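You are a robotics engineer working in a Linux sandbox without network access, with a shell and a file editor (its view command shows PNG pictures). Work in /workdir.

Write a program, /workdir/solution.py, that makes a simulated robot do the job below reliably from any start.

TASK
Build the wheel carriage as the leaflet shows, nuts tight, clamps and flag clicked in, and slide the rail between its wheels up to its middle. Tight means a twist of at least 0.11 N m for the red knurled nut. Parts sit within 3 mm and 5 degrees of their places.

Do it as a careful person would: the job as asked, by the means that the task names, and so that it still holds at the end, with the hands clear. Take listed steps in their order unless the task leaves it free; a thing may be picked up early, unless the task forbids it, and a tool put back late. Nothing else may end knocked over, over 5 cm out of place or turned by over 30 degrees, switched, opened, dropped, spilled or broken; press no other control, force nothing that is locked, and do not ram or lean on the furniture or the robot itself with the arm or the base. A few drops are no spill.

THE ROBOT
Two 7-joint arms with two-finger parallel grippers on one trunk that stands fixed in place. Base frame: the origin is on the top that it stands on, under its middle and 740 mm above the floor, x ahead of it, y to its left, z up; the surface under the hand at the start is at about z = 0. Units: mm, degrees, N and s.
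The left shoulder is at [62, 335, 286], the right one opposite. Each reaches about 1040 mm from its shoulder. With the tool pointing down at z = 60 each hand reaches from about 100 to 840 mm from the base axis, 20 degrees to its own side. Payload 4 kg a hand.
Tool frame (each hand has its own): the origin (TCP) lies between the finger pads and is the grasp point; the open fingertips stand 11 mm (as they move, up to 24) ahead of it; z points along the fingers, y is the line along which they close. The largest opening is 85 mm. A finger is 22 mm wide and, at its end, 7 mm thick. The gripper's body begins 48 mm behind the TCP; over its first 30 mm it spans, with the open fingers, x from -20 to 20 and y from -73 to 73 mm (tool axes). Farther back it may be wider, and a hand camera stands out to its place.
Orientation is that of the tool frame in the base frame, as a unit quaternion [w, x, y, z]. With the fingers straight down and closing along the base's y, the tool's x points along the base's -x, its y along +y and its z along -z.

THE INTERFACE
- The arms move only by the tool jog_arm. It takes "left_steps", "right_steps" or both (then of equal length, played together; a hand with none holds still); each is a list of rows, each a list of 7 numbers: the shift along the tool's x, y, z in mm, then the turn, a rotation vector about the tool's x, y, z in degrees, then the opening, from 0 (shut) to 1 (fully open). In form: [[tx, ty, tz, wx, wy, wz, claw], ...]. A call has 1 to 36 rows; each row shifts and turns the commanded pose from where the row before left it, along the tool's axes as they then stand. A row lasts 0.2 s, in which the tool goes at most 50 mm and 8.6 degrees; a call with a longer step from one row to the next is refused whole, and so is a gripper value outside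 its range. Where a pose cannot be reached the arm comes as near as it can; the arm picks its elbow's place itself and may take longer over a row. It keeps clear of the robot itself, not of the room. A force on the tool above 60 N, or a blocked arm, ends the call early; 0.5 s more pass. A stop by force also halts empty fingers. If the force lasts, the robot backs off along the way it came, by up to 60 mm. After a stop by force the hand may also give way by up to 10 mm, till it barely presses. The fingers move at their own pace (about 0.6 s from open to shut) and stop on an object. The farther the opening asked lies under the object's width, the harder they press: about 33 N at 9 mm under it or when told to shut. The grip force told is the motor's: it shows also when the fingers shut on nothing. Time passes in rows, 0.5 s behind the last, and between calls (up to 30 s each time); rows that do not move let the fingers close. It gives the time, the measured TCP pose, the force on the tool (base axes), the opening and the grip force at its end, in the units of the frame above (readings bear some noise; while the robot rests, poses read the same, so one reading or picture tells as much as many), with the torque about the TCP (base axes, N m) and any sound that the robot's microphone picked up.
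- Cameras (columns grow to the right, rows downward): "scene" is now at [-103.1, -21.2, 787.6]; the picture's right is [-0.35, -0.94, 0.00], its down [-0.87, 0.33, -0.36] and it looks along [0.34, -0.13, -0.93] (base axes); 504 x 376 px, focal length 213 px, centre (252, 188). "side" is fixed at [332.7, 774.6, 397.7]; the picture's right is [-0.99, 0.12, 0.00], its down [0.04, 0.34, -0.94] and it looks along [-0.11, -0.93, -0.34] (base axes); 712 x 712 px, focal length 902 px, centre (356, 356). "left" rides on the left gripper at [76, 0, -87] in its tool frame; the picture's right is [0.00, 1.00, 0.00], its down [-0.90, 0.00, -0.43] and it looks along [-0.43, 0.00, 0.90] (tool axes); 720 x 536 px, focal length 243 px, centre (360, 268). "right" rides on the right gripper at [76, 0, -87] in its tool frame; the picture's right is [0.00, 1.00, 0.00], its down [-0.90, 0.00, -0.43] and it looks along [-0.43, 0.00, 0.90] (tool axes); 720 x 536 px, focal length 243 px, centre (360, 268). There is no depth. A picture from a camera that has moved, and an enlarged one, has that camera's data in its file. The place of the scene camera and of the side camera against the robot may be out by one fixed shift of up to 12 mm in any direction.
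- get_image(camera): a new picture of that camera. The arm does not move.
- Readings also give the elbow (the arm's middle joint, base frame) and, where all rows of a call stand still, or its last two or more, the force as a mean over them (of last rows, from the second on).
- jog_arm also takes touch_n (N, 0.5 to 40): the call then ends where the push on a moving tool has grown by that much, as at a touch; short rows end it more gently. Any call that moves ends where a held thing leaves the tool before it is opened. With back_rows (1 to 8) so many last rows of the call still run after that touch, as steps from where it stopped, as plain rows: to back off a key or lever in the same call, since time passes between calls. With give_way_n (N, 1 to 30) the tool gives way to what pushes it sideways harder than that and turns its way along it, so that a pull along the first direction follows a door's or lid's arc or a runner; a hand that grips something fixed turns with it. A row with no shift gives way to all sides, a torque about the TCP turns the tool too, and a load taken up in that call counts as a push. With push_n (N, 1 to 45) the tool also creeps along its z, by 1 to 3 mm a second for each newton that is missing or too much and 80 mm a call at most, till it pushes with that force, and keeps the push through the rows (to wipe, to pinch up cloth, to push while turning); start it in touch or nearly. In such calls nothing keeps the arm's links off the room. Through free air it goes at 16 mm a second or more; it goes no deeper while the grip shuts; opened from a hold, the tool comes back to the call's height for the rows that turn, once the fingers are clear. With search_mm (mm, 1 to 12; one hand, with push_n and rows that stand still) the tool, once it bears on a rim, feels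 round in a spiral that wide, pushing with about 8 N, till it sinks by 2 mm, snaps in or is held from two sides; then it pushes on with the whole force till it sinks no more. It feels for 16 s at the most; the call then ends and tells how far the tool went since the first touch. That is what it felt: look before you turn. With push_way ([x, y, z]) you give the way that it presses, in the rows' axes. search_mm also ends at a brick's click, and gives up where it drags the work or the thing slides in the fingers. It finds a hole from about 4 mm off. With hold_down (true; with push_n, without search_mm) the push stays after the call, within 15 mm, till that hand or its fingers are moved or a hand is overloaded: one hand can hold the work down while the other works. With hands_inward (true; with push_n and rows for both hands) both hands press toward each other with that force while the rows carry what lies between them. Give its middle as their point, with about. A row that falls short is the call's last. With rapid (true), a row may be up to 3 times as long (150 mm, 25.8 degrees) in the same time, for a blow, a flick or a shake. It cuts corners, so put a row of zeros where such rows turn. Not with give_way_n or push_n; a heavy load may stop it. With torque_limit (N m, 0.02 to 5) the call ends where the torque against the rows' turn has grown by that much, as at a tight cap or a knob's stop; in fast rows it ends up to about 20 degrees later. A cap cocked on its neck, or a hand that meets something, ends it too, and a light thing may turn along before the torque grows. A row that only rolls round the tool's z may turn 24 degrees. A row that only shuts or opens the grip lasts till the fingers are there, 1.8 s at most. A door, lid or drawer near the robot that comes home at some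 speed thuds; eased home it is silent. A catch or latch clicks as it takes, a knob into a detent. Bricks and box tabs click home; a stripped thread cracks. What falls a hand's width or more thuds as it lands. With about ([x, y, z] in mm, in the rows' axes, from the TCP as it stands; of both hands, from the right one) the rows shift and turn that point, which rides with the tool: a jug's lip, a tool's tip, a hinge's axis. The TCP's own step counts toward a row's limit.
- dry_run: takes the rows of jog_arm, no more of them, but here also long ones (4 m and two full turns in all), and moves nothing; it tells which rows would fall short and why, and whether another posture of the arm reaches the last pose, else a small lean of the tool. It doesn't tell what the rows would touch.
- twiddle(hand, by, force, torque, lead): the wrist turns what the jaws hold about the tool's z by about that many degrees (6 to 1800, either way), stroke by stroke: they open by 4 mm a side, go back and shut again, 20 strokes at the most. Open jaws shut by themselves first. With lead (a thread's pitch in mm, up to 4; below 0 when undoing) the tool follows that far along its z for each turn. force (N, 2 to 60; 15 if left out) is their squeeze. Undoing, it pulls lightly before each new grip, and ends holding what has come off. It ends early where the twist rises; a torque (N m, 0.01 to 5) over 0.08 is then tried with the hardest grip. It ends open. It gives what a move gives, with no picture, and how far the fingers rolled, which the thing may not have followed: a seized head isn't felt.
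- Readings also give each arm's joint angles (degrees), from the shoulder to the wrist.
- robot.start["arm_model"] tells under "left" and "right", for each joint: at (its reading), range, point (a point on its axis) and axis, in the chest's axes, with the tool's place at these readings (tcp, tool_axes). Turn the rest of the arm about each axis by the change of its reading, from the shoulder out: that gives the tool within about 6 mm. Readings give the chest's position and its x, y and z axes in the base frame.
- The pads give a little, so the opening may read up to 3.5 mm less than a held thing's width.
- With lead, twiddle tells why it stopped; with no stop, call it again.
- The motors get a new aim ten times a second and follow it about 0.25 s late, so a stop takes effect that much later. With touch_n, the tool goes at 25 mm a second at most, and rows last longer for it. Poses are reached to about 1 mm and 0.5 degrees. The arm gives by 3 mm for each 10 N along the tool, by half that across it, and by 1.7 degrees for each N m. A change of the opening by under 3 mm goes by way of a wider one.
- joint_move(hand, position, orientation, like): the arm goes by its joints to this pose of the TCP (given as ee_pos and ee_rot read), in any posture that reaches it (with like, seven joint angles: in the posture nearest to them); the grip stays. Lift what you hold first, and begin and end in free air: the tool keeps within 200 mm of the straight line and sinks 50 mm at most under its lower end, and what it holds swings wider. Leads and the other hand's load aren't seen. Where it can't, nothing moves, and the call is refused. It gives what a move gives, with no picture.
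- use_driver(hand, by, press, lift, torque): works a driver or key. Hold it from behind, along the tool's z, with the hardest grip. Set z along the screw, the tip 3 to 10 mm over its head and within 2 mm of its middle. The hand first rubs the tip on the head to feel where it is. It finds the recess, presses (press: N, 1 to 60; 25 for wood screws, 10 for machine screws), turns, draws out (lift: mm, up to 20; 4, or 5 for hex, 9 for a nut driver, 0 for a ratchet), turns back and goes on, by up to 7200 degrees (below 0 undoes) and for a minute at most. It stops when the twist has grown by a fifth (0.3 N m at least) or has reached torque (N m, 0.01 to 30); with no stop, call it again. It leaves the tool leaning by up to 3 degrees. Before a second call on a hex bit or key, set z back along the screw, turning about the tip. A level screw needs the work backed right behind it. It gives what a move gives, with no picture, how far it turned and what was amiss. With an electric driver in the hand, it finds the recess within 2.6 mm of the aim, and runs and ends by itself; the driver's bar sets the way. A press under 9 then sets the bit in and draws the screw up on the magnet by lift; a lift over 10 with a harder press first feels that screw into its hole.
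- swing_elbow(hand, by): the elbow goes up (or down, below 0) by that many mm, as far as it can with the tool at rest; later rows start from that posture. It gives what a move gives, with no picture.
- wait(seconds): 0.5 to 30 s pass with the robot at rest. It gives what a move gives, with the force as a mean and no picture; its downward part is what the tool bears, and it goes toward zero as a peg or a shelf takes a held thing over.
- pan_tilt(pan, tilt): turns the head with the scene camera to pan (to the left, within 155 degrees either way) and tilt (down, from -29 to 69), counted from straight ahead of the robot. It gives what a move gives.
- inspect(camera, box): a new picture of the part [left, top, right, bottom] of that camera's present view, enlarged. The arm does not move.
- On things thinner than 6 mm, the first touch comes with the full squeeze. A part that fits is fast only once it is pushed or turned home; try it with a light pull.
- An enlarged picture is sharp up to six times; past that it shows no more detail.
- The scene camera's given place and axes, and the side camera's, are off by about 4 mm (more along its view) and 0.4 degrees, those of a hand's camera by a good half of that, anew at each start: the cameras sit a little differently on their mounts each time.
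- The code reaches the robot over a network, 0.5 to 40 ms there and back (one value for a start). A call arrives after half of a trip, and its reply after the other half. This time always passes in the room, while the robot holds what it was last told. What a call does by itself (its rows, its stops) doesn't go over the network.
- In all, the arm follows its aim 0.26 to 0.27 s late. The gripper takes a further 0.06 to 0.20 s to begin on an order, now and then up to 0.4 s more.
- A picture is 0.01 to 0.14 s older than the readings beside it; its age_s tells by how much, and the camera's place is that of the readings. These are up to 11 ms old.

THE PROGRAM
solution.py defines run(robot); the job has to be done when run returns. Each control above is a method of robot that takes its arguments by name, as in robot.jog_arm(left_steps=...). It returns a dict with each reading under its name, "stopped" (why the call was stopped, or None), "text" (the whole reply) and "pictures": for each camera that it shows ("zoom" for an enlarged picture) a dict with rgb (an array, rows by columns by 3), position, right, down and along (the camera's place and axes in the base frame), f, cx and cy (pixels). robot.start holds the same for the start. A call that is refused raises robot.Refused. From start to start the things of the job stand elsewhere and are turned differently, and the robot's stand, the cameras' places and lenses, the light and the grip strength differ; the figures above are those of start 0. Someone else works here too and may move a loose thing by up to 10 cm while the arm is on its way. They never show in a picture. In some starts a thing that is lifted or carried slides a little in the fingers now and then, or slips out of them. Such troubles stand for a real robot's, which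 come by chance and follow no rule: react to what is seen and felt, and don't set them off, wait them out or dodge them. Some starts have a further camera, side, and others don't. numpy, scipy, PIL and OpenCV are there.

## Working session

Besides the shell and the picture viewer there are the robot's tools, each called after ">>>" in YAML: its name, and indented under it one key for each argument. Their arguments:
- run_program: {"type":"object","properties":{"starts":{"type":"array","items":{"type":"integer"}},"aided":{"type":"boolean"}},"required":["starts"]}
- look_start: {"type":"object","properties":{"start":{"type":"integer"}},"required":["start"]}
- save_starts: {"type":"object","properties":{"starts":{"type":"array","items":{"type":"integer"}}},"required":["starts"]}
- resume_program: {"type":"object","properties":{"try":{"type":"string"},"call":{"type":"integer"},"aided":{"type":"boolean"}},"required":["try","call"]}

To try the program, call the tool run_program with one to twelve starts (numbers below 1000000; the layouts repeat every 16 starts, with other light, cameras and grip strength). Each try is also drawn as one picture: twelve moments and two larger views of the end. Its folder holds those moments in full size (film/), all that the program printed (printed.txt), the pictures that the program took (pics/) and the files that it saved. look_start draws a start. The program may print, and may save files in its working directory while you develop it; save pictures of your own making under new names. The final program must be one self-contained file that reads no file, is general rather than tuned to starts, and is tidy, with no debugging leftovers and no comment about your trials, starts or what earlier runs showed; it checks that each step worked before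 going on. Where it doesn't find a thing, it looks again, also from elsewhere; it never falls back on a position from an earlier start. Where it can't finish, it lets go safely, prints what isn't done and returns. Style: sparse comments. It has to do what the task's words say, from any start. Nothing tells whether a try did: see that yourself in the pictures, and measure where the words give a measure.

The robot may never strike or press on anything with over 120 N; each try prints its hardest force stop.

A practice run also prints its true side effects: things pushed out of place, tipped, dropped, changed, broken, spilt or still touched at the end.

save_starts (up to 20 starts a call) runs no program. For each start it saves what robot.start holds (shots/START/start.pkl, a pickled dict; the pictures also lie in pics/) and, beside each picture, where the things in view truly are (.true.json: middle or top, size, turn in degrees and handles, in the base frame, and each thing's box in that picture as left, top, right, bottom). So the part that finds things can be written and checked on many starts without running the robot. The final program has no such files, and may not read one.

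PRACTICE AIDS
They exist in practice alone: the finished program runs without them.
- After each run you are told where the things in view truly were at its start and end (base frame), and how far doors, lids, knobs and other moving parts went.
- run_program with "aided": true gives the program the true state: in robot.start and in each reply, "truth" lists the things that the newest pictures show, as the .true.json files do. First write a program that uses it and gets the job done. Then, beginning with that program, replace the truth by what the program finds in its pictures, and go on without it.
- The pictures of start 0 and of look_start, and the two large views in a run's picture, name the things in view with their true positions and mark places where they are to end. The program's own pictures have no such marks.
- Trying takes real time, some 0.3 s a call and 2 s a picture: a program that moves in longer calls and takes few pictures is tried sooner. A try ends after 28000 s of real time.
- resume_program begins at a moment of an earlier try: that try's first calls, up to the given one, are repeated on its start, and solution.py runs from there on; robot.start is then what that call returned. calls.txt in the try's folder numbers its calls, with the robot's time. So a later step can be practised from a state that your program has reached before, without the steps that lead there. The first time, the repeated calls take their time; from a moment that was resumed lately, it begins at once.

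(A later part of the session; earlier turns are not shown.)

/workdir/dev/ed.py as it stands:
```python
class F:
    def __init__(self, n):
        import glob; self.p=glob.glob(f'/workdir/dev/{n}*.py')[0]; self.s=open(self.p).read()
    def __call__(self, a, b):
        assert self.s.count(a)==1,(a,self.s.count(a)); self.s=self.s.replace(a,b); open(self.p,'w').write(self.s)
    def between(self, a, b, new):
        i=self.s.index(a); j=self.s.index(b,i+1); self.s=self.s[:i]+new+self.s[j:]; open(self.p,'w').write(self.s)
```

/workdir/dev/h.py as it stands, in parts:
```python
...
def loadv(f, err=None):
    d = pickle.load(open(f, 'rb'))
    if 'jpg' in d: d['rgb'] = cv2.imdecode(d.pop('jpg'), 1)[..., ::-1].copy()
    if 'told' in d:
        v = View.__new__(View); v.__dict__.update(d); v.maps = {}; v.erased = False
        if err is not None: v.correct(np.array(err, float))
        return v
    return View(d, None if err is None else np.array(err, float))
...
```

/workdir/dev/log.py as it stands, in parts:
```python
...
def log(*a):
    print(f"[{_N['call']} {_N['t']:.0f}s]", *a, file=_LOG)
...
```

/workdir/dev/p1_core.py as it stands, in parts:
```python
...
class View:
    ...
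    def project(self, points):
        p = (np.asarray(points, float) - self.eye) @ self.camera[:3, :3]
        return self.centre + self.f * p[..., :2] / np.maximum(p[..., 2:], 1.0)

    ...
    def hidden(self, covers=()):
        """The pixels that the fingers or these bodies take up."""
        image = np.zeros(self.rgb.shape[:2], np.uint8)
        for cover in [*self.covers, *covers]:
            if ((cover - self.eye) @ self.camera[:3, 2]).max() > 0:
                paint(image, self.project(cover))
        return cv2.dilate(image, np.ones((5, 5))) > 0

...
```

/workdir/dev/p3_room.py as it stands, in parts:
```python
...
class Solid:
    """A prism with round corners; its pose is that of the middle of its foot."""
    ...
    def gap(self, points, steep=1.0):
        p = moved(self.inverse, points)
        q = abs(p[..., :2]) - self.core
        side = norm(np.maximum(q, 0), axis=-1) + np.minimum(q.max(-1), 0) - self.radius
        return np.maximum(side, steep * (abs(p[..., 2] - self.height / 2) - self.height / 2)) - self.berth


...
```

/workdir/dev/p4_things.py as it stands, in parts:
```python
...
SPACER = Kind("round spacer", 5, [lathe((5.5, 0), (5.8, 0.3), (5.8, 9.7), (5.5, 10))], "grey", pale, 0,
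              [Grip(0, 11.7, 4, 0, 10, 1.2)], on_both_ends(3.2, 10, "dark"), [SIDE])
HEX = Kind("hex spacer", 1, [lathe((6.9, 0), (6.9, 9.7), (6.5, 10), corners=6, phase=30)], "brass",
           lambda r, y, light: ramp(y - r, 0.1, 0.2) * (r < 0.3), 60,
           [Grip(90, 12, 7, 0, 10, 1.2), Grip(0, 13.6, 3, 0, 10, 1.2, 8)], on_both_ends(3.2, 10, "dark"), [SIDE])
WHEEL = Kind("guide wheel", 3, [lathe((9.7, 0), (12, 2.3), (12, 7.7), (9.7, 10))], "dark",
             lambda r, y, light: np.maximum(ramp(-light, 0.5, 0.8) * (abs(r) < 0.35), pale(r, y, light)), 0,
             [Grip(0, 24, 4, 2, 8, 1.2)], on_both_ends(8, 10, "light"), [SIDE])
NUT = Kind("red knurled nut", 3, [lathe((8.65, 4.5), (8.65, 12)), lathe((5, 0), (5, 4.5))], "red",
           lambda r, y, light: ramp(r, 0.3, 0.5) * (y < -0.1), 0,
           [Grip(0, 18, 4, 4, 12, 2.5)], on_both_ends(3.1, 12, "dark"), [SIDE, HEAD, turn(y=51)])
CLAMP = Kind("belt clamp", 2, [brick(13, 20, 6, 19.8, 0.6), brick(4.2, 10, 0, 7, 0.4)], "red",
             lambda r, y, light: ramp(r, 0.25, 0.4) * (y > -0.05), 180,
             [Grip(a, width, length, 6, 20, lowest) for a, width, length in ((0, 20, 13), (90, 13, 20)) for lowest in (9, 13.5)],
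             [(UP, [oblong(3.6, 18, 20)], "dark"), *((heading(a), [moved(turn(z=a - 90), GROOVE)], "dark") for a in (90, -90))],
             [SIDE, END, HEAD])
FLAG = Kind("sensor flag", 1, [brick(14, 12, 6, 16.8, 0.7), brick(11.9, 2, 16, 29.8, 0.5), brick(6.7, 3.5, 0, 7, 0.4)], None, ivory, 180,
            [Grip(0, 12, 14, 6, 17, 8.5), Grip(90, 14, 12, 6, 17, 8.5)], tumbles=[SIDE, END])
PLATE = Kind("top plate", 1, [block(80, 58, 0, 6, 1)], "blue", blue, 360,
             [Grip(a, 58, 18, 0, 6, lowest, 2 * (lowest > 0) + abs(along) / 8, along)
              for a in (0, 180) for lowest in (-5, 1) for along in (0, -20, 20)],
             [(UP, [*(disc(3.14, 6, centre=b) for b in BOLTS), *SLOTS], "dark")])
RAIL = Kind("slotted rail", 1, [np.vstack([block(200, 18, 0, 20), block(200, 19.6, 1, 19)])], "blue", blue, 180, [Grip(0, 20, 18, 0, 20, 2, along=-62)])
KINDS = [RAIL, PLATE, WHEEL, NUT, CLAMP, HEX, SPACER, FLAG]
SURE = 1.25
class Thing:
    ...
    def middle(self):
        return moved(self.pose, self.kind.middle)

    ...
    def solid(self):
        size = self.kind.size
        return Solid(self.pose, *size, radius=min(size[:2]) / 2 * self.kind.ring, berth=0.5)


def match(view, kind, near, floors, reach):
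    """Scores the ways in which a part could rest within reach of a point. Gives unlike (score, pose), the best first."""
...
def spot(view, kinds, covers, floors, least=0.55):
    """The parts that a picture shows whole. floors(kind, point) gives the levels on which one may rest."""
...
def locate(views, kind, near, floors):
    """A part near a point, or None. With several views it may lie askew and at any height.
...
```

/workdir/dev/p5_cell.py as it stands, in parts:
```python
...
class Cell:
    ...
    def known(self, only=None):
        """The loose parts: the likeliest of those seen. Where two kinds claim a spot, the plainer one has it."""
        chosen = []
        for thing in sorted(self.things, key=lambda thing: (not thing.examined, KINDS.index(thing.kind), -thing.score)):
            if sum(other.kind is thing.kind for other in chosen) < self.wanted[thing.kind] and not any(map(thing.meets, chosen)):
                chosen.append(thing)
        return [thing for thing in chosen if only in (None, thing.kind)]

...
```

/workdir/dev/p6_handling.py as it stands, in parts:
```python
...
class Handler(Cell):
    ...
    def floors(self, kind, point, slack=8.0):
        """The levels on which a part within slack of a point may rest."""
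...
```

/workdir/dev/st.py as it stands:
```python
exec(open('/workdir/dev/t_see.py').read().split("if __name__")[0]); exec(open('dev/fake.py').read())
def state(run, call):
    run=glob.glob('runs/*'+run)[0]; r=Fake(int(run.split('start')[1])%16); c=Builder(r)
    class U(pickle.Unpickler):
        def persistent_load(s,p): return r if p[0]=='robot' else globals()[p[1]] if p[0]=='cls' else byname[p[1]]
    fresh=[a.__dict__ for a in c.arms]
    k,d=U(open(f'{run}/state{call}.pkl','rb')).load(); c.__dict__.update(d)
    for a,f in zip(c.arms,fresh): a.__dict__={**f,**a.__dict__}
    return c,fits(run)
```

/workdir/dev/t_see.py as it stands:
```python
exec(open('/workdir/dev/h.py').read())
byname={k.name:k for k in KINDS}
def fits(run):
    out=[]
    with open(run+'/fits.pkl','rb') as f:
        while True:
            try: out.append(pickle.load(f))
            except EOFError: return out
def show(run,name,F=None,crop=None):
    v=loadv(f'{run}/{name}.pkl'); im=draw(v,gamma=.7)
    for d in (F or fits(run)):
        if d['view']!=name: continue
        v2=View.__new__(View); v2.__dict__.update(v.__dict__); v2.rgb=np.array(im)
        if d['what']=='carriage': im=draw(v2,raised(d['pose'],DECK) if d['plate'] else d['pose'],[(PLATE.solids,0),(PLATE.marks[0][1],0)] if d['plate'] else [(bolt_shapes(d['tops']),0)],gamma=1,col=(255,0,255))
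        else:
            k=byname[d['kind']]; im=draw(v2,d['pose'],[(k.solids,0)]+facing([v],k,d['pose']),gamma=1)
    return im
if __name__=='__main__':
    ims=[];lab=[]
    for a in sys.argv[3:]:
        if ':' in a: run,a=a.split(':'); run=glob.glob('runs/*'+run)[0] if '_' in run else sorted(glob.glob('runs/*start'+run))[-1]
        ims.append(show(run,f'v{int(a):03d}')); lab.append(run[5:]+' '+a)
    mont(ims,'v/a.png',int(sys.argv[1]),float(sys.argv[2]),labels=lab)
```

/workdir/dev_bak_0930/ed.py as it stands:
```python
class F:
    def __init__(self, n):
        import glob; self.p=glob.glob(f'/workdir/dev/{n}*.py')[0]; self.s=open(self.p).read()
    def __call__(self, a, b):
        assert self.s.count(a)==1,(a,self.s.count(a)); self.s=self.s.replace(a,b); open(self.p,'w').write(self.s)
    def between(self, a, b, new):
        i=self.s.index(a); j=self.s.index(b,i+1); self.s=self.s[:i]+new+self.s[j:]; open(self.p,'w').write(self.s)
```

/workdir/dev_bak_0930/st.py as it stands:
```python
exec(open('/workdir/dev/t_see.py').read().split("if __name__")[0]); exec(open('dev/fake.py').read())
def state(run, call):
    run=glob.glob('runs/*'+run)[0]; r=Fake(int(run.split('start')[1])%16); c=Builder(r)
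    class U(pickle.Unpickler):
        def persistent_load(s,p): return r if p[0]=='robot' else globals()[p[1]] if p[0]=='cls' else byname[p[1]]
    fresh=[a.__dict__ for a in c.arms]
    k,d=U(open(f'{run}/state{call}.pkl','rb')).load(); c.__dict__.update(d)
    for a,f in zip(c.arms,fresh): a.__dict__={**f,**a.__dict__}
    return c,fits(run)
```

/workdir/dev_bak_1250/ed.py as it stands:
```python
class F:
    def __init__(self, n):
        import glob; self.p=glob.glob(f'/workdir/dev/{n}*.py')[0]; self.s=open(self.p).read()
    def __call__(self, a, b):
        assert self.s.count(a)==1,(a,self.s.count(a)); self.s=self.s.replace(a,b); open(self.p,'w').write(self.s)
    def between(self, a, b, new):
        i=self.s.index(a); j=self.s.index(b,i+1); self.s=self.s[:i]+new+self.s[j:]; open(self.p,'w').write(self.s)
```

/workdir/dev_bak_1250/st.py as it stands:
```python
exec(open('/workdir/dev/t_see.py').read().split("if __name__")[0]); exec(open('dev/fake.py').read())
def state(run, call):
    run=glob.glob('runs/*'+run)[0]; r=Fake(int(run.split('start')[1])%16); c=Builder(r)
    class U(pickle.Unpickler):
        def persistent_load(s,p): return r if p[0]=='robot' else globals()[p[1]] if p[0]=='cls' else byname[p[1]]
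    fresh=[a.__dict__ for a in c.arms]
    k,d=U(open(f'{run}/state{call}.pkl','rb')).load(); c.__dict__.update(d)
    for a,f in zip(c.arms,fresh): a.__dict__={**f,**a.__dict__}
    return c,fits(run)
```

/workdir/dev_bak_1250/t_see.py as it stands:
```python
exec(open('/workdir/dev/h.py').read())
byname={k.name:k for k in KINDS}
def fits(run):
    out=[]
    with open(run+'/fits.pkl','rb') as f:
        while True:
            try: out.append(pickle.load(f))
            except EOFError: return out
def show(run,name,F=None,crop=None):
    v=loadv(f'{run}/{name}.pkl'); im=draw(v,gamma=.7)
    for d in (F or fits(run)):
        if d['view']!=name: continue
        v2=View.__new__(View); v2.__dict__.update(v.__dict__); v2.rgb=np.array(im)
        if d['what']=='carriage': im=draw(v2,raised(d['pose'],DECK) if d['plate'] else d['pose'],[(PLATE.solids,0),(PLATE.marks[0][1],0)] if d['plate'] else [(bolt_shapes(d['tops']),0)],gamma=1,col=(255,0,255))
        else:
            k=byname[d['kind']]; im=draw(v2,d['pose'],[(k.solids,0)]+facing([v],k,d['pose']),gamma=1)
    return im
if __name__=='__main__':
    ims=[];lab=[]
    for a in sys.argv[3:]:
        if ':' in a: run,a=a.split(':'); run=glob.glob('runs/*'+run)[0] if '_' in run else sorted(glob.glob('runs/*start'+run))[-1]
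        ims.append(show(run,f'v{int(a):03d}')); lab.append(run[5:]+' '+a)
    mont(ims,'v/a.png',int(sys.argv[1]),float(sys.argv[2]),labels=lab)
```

View /workdir/v/a.png

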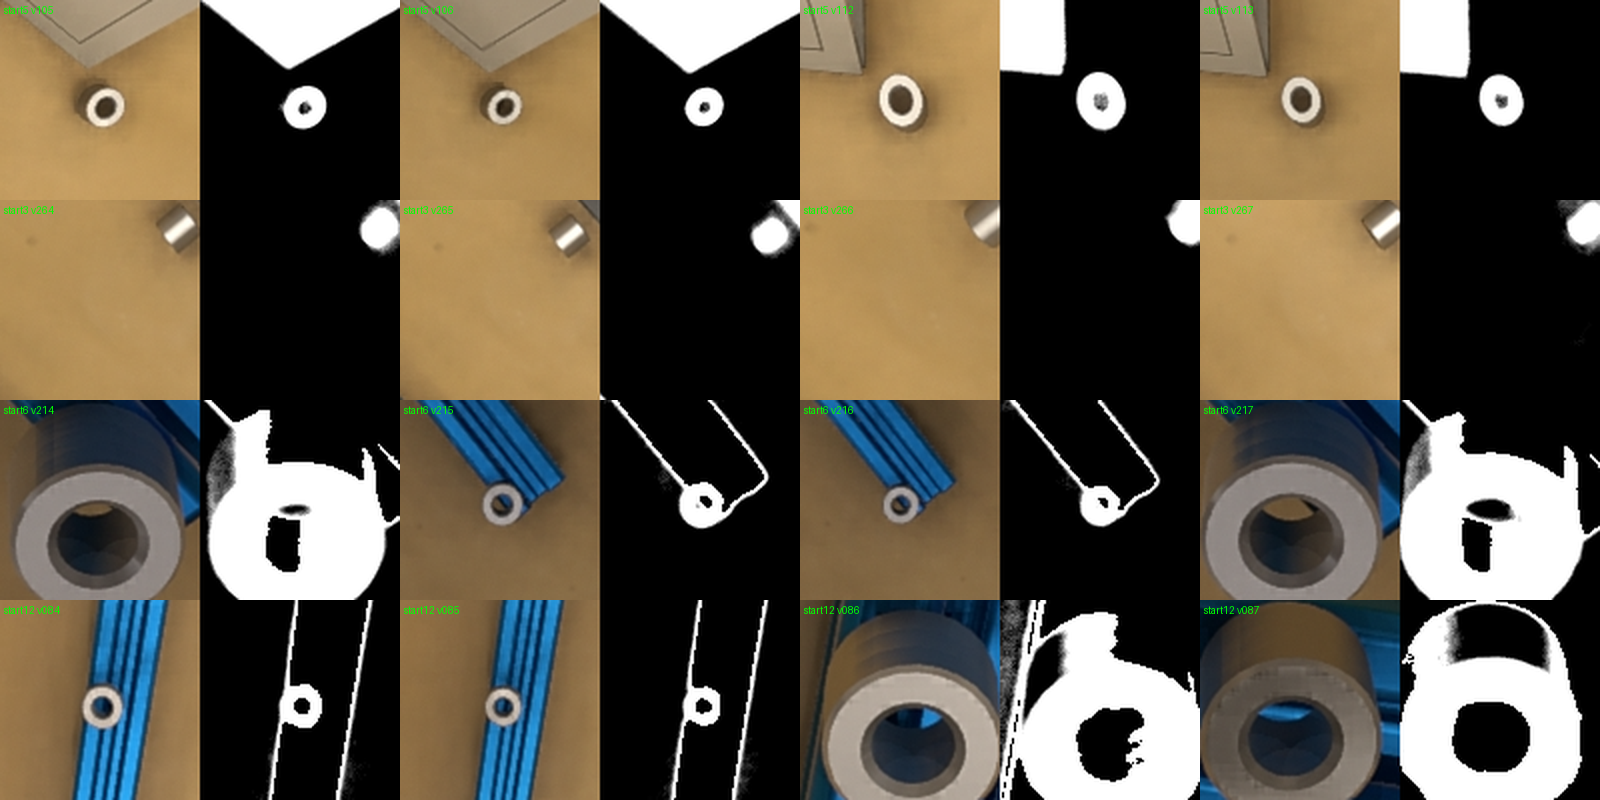

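```bash
cd /workdir && cat > /tmp/e.py <<'E'
exec(open('/workdir/dev/ed.py').read())
f=F('p6')
f('''        if self.tray is None:
            return [5.5, 0] if kind in (CLAMP, FLAG) else [0]
        return [5.5] if self.tray.gap(np.r_[point[:2], 2]) < 0 else [0]
''','''        if self.tray is None:
            return [5.5, 0] if kind in (CLAMP, FLAG) else [0]
        tops = [thing.middle[2] + thing.kind.middle[2] for thing in self.known(RAIL) + self.known(PLATE)
                if not kind.large and thing.solid.gap(np.r_[point[:2], thing.middle[2]]) < slack + 4]
        return [5.5 if self.tray.gap(np.r_[point[:2], 2]) < 0 else 0, *tops]
''')
f('''            covers = [solid.corners for solid in (*self.trunk, *self.furniture[:1], Solid(self.jig, 84, 62, 64))]
''','''            leaflet = self.furniture[0].corners
            if self.fixtures:
                leaflet = 0.88 * leaflet + 0.12 * leaflet.mean(0)
            covers = [leaflet, *(solid.corners for solid in (*self.trunk, Solid(self.jig, 84, 62, 64)))]
''')
E
python3 /tmp/e.py; cat > dev/t_m2.py <<'E'
exec(open('/workdir/dev/st.py').read())
def last_state(run,call):
    return max(int(f.split('state')[1][:-4]) for f in glob.glob(f'runs/{run}/state*.pkl') if int(f.split('state')[1][:-4])<=call)
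for run,call,sets in (('042_start6',809,[([214],(459.5,-212.6,5)),([217],(467.4,-232.1,5)),([219,220],(467.4,-232.1,5)),([223,224],(470,-222,5))]),
                      ('042_start12',479,[([86],(321.5,-66.3,5)),([86,87],(321.5,-66.3,5)),([89,90],(322.5,-72.6,5))]),
                      ('042_start3',894,[([317],(353.8,-158.9,5.8)),([320],(355.7,-159.8,5)),([327],(356.5,-159.2,5))])):
    c,_=state(run,last_state(run,call))
    for vs,p in sets:
        V=[loadv(f'runs/{run}/v{k:03d}.pkl') for k in vs]; p=np.array(p,float)
        t=locate(V,SPACER,p,c.floors)
        print(run,vs,c.floors(SPACER,p),None if t is None else (t.middle,round(t.tilt),round(t.score,2)), [round(s,2) for s,_ in match(V[-1],SPACER,p,c.floors(SPACER,p),12)])
for run,call,ks in (('042_start5',559,range(106,122)),('042_start12',479,(84,85)),('042_start6',809,(215,216))):
    c,_=state(run,last_state(run,call))
    L=c.furniture[0].corners; L=0.88*L+0.12*L.mean(0)
    covers=[L,*(s.corners for s in (*c.trunk,Solid(c.jig,84,62,64)))]
    for k in ks:
        v=loadv(f'runs/{run}/v{k:03d}.pkl')
        print(run,k,[(t.kind.name[-6:],t.middle.round().astype(int).tolist(),round(t.score,2)) for t in spot(v,[SPACER,NUT,CLAMP,FLAG,HEX,WHEEL],covers,c.floors) if c.furniture[0].gap(t.middle)<30 or t.kind is SPACER])
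E
time python3 dev/t_m2.py; python3 dev/t_see.py 3 0.6 042_start3:317 320 327
```

```text
042_start6 [214] [0, np.float64(20.0)] None [0.29, 0.29, 0.23, 0.23, 0.23, 0.23]
042_start6 [217] [0, np.float64(20.0)] (array([ 467.19, -221.68,   25.  ]), 0, np.float64(1.42)) [0.83, 0.79, 0.77, 0.77, 0.73, 0.73]
042_start6 [219, 220] [0, np.float64(20.0)] (array([ 467.76, -221.42,   25.04]), 6, np.float64(1.36)) [0.85, 0.8, 0.75, 0.75, 0.75, 0.75]
042_start6 [223, 224] [0, np.float64(20.0)] (array([ 468.26, -222.19,   24.54]), 0, np.float64(1.26)) [0.66, 0.63, 0.58, 0.58, 0.57, 0.57]
042_start12 [86] [0, np.float64(20.0)] (array([314.79, -65.09,   5.  ]), 0, np.float64(1.01)) [0.73, 0.69, 0.68, 0.68, 0.64, 0.64]
042_start12 [86, 87] [0, np.float64(20.0)] (array([324.26, -68.97,  24.43]), 0, np.float64(1.05)) [0.73, 0.65, 0.65, 0.64, 0.6, 0.6]
042_start12 [89, 90] [0, np.float64(20.0)] (array([325.27, -67.88,  26.82]), 5, np.float64(1.02)) [0.74, 0.68, 0.68, 0.62, 0.59, 0.59]
042_start3 [317] [0] None [0.8, 0.76, 0.76]
042_start3 [320] [0] None [0.79, 0.74, 0.74]
042_start3 [327] [0] None [0.79, 0.75, 0.75]
042_start5 106 [('spacer', [443, -175, 5], 0.86), ('r flag', [442, -172, 15], 0.57)]
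042_start5 107 []
042_start5 108 []
042_start5 109 []
042_start5 110 []
042_start5 111 []
042_start5 112 [('spacer', [444, -172, 5], 0.95), ('r flag', [443, -173, 15], 0.68)]
042_start5 113 [('spacer', [444, -172, 5], 0.91), ('r flag', [443, -173, 15], 0.66)]
042_start5 114 [('spacer', [443, -175, 5], 0.74)]
042_start5 115 [('spacer', [443, -174, 5], 0.75)]
042_start5 116 []
042_start5 117 []
042_start5 118 []
042_start5 119 []
042_start5 120 []
042_start5 121 []
042_start12 84 [('spacer', [324, -69, 25], 0.84)]
042_start12 85 [('spacer', [324, -68, 25], 0.88)]
042_start6 215 [('spacer', [559, -309, 5], 0.84), ('spacer', [468, -222, 25], 0.82)]
042_start6 216 [('spacer', [559, -310, 5], 0.86), ('spacer', [468, -223, 25], 0.86)]
real	0m10.994s
user	0m10.299s
sys	0m0.274s
```

View /workdir/v/a.png

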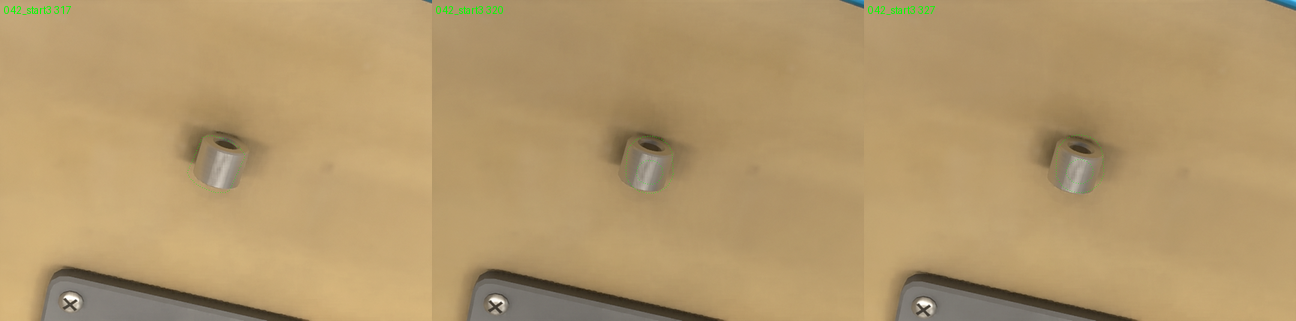

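```bash
cd /workdir && cat > /tmp/e.py <<'E'
exec(open('/workdir/dev/ed.py').read())
f=F('p6')
f('''            if not cramped:
                if seen is None or (kind.large or kind.ring and seen.tilt < 1) and seen.score > SURE + 0.35 * (kind is PLATE):
''','''            if seen and not cramped:
                if (kind.large or kind.ring and seen.tilt < 1) and seen.score > SURE + 0.35 * (kind is PLATE):
''')
f('''            leaflet = self.furniture[0].corners
            if self.fixtures:
                leaflet = 0.88 * leaflet + 0.12 * leaflet.mean(0)
            covers = [leaflet, *(solid.corners for solid in (*self.trunk, Solid(self.jig, 84, 62, 64)))]
''','''            leaflet = self.furniture[0].corners
            drawings = 0.9 * leaflet + 0.1 * leaflet.mean(0)
            covers = [drawings, *(solid.corners for solid in (*self.trunk, Solid(self.jig, 84, 62, 64)))]
''')
f=F('p4')
f("thing.score < (0.95 if kind.ring and not dim else 0.7)","thing.score < (0.95 - 0.1 * (thing.tilt > 60) if kind.ring and not dim else 0.7)")
E
python3 /tmp/e.py; cat > dev/t_m3.py <<'E'
exec(open('/workdir/dev/st.py').read())
if sys.argv[1]=='0':
    c,_=state('042_start3',min(int(f.split('state')[1][:-4]) for f in glob.glob('runs/042_start3/state*.pkl') if 'state0.' not in f))
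    for k in (317,320,327):
        t=locate([loadv(f'runs/042_start3/v{k}.pkl')],SPACER,np.array([355,-159,5.]),c.floors); print(k,t and (t.middle,round(t.tilt),round(t.score,2)))
for run in sorted(glob.glob('runs/039_*')+glob.glob('runs/042_start1[35]')+glob.glob('runs/042_start[48]'))[int(sys.argv[1])::2]:
    first=min(int(f.split('state')[1][:-4]) for f in glob.glob(run+'/state*.pkl') if 'state0.' not in f)
    c,_=state(run[5:],first); L=c.furniture[0].corners; S=0.9*L+0.1*L.mean(0)
    rest=[s.corners for s in (*c.trunk,Solid(c.jig,84,62,64))]; out=[]; n=0
    for l in open(run+'/log.txt'):
        if ' scan v' in l and int(l[1:].split()[0])<first:
            k=int(l.split(' scan v')[1][:3])
            for j in (k-1,k):
                v=loadv(f'{run}/v{j:03d}.pkl'); h=v.hidden([L])
                if h.sum()-v.hidden().sum()<2000: continue
                n+=1
                for t in spot(v,KINDS,[S,*rest],lambda k,p:[0]):
                    u=v.project(t.middle).astype(int)
                    if c.furniture[0].gap(t.middle)<8: out.append((j,t.kind.name,round(t.score,2)))
    print(run,n,out,flush=True)
E
export OMP_NUM_THREADS=1; (timeout 170 python3 dev/t_m3.py 0 > /tmp/o0 2>&1 & timeout 170 python3 dev/t_m3.py 1 > /tmp/o1 2>&1; wait); cat /tmp/o0 /tmp/o1
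```

```text
317 None
320 None
327 None
runs/039_start114 6 []
runs/039_start128 6 []
runs/039_start131 7 []
runs/039_start134 7 []
runs/039_start137 6 []
runs/039_start139 6 []
runs/042_start13 4 []
runs/042_start4 9 []
runs/039_start124 7 []
runs/039_start129 6 []
runs/039_start133 6 []
runs/039_start135 7 []
runs/039_start138 7 []
runs/039_start142 6 []
runs/042_start15 7 []
runs/042_start8 5 []
```

```bash
cd /workdir && cat mk.sh && ./mk.sh && python -m py_compile solution.py && wc -l solution.py && grep -n "print(\|open(\|truth\|sabot\|pickle\|TODO" solution.py; python -m pyflakes solution.py 2>&1 | head; ls dev
```

```text
#!/bin/bash
cd /workdir; cat dev/p[0-9]_*.py "$@" > solution.py; python3 -c "import ast;ast.parse(open('solution.py').read())"
2023 solution.py
2021:            print(f"Stopped: {trouble}. Not done:", "; ".join(name for name, *_ in steps[k:]) + ".")
python3.13: No module named pyflakes
armz.py
base0.py
dbg.py
drop.py
drop2.py
ed.py
fake.py
fit0.py
h.py
lg.sh
log.py
m1.py
m2.py
mkres.py
once.py
only_rings.py
p1_core.py
p2_arm.py
p3_room.py
p4_things.py
p5_cell.py
p6_handling.py
p7_build.py
resume.py
st.py
t9.py
t_askew.py
t_c.py
t_cal.py
t_cal2.py
t_cl.py
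t_cross.py
t_dc.py
t_deck.py
t_end.py
t_er.py
t_er2.py
t_f.py
t_g.py
t_ik.py
t_j.py
t_l2.py
t_lay.py
t_loc.py
t_m.py
t_m2.py
t_m3.py
t_miss.py
t_n.py
t_n2.py
t_n3.py
t_nut.py
t_on.py
t_open.py
t_plan.py
t_rail.py
t_rival.py
t_scan.py
t_scene.py
t_see.py
t_spot.py
t_starts.py
t_tilt.py
t_tour.py
t_v.py
t_zoom.py
tools.py
trace.py
x0.py
x1.py
x10.py
x11.py
x12.py
x2.py
x3.py
x4.py
x5.py
x6.py
x7.py
x8.py
x9.py
```

```bash
cd /workdir && diff <(cat dev_bak_1250/p*.py) <(cat dev/p[1-7]*.py)
```

```text
922c922
<     if thing is None or thing.score < (0.95 if kind.ring and not dim else 0.7):
---
>     if thing is None or thing.score < (0.95 - 0.1 * (thing.tilt > 60) if kind.ring and not dim else 0.7):
1226c1226
<         self.span = self.grasped = self.source = self.lost = None
---
>         self.span = self.grasped = self.source = self.lost = self.missed = None
1241c1241,1243
<         return [5.5] if self.tray.gap(np.r_[point[:2], 2]) < 0 else [0]
---
>         tops = [thing.middle[2] + thing.kind.middle[2] for thing in self.known(RAIL) + self.known(PLATE)
>                 if not kind.large and thing.solid.gap(np.r_[point[:2], thing.middle[2]]) < slack + 4]
>         return [5.5 if self.tray.gap(np.r_[point[:2], 2]) < 0 else 0, *tops]
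1265c1267,1269
<             covers = [solid.corners for solid in (*self.trunk, *self.furniture[:1], Solid(self.jig, 84, 62, 64))]
---
>             leaflet = self.furniture[0].corners
>             drawings = 0.9 * leaflet + 0.1 * leaflet.mean(0)
>             covers = [drawings, *(solid.corners for solid in (*self.trunk, Solid(self.jig, 84, 62, 64)))]
1307,1308c1311,1312
<             if not cramped:
<                 if seen is None or (kind.large or kind.ring and seen.tilt < 1) and seen.score > SURE + 0.35 * (kind is PLATE):
---
>             if seen and not cramped:
>                 if (kind.large or kind.ring and seen.tilt < 1) and seen.score > SURE + 0.35 * (kind is PLATE):
1354,1355c1358,1359
<         grips = kind.grips + [grip._replace(price=grip.price + 3, along=grip.along + aside)
<                               for grip in kind.grips for aside in (-6, 6) if not kind.large]
---
>         grips = kind.grips + [grip._replace(price=grip.price + 0.6 * abs(aside), along=grip.along + aside)
>                               for grip in kind.grips for aside in (-7, -5, 5, 7) if not kind.large]
1390c1394,1395
<             paths = [path for path in paths if not cramped or gaps(solids, path[:-1], body).min() > -1.5]
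---
>             paths = [path for path in paths if not cramped or all(gaps(solids, path[:-1], body) > [-1.5, -1.5, -1.5, -1.5, -4])
>                      and gaps(solids, [path[-1] @ hold], hand_shape(round(grip.width)), 5)[0] > -0.4]
1419a1425
>         self.missed = Thing(thing.kind, thing.pose)
1443,1444c1449,1452
<         self.held, self.span, self.source = thing, grip.width, pose
<         arm.follow(arm.steps(arm.aim, near, 4) + arm.steps(near, above, 18))
---
>         self.held, self.span, self.source, self.missed = thing, grip.width, pose, None
>         aside = self.way_out(arm.steps(grasp, near, 4))
>         poses = arm.steps(arm.aim, aside @ arm.aim, 2) if aside[:3, 3].any() else []
>         arm.follow(poses + arm.steps(aside @ arm.aim, aside @ near, 4) + arm.steps(aside @ near, aside @ above, 18))
1446a1455,1464
>     def way_out(self, rise):
>         """The shift that lets a part just gripped among the built ones rise through these poses without catching them."""
>         def room(T):
>             return min(gaps(solids, [T @ pose for pose in rise], self.shape(self.arm), 3).min(), 2.5) - 0.1 * norm(T[:3, 3])
> 
>         solids, place = [thing.solid for thing in self.mounted()], moved(inv(self.arm.carriage), self.held.middle)
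>         if self.held.kind.large or norm(BOLTS - place[:2], axis=1).min() < 5:
>             return shift()
>         return max([shift(), *(shift(*p) for p in lathe((2, 0.5), (4, 0.5), (7, 0.5), corners=12))], key=room)
> 
1526a1545,1568
>     def draw_clear(self, thing):
>         """Pinches a small part that lies against something with the edges of the pads, and draws it into the open."""
>         opening, foot = round(thing.kind.size.max() + 14), shift(*thing.middle[:2], min(self.floors(thing.kind, thing.middle, 1.5)))
>         solids = self.carriage_solids(thing) if self.at_jig(thing.middle, 25) else self.solids(but=thing)
>         shape, options = np.vstack([hand_shape(opening), hand_shape(0)]), []
>         for yaw, side, far in itertools.product(np.arange(0, 360, 7.5), (0, 180), (32, 22, 14)):
>             path = [foot @ turn(z=yaw) @ shift(out, 0, up) for out, up in ((far, 45), (far, 0), (far / 2, 0), (4, 0))]
>             for way in self.ways([path], downward([PAD - 3, 0, 1.5 + tip_length(0)], side), opening, solids, 2.5):
>                 if (gap := gaps(solids, way.poses, shape, 20).min()) > 0:
>                     options.append(way._replace(price=way.price + 8 * shortage(gap, 20) - far / 10, opening=opening))
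>         if (best := self.take_best(options)) is None:
>             return False
>         arm, (above, outside, _, near) = best.arm, best.poses
>         inside = shift(*-4 * best.part[:3, 0]) @ near
>         if not arm.line(outside, 4, 1, touch_n=5):
>             arm.line(inside, 2, 2, touch_n=3)
>             if arm.grip(0) > 3:
>                 thing.pose = outside @ inv(inside) @ thing.pose
>             arm.line(raised(outside, 0.5), 4, 1, touch_n=6)
>             arm.grip(opening)
>         arm.line(above, 15)
>         self.missed = None
>         return True
> 
1529c1571
<         for _ in range(6):
---
>         for _ in range(7):
1530a1573,1574
>             if self.missed and thing.meets(self.missed) and not kind.large and self.draw_clear(thing):
>                 continue
```

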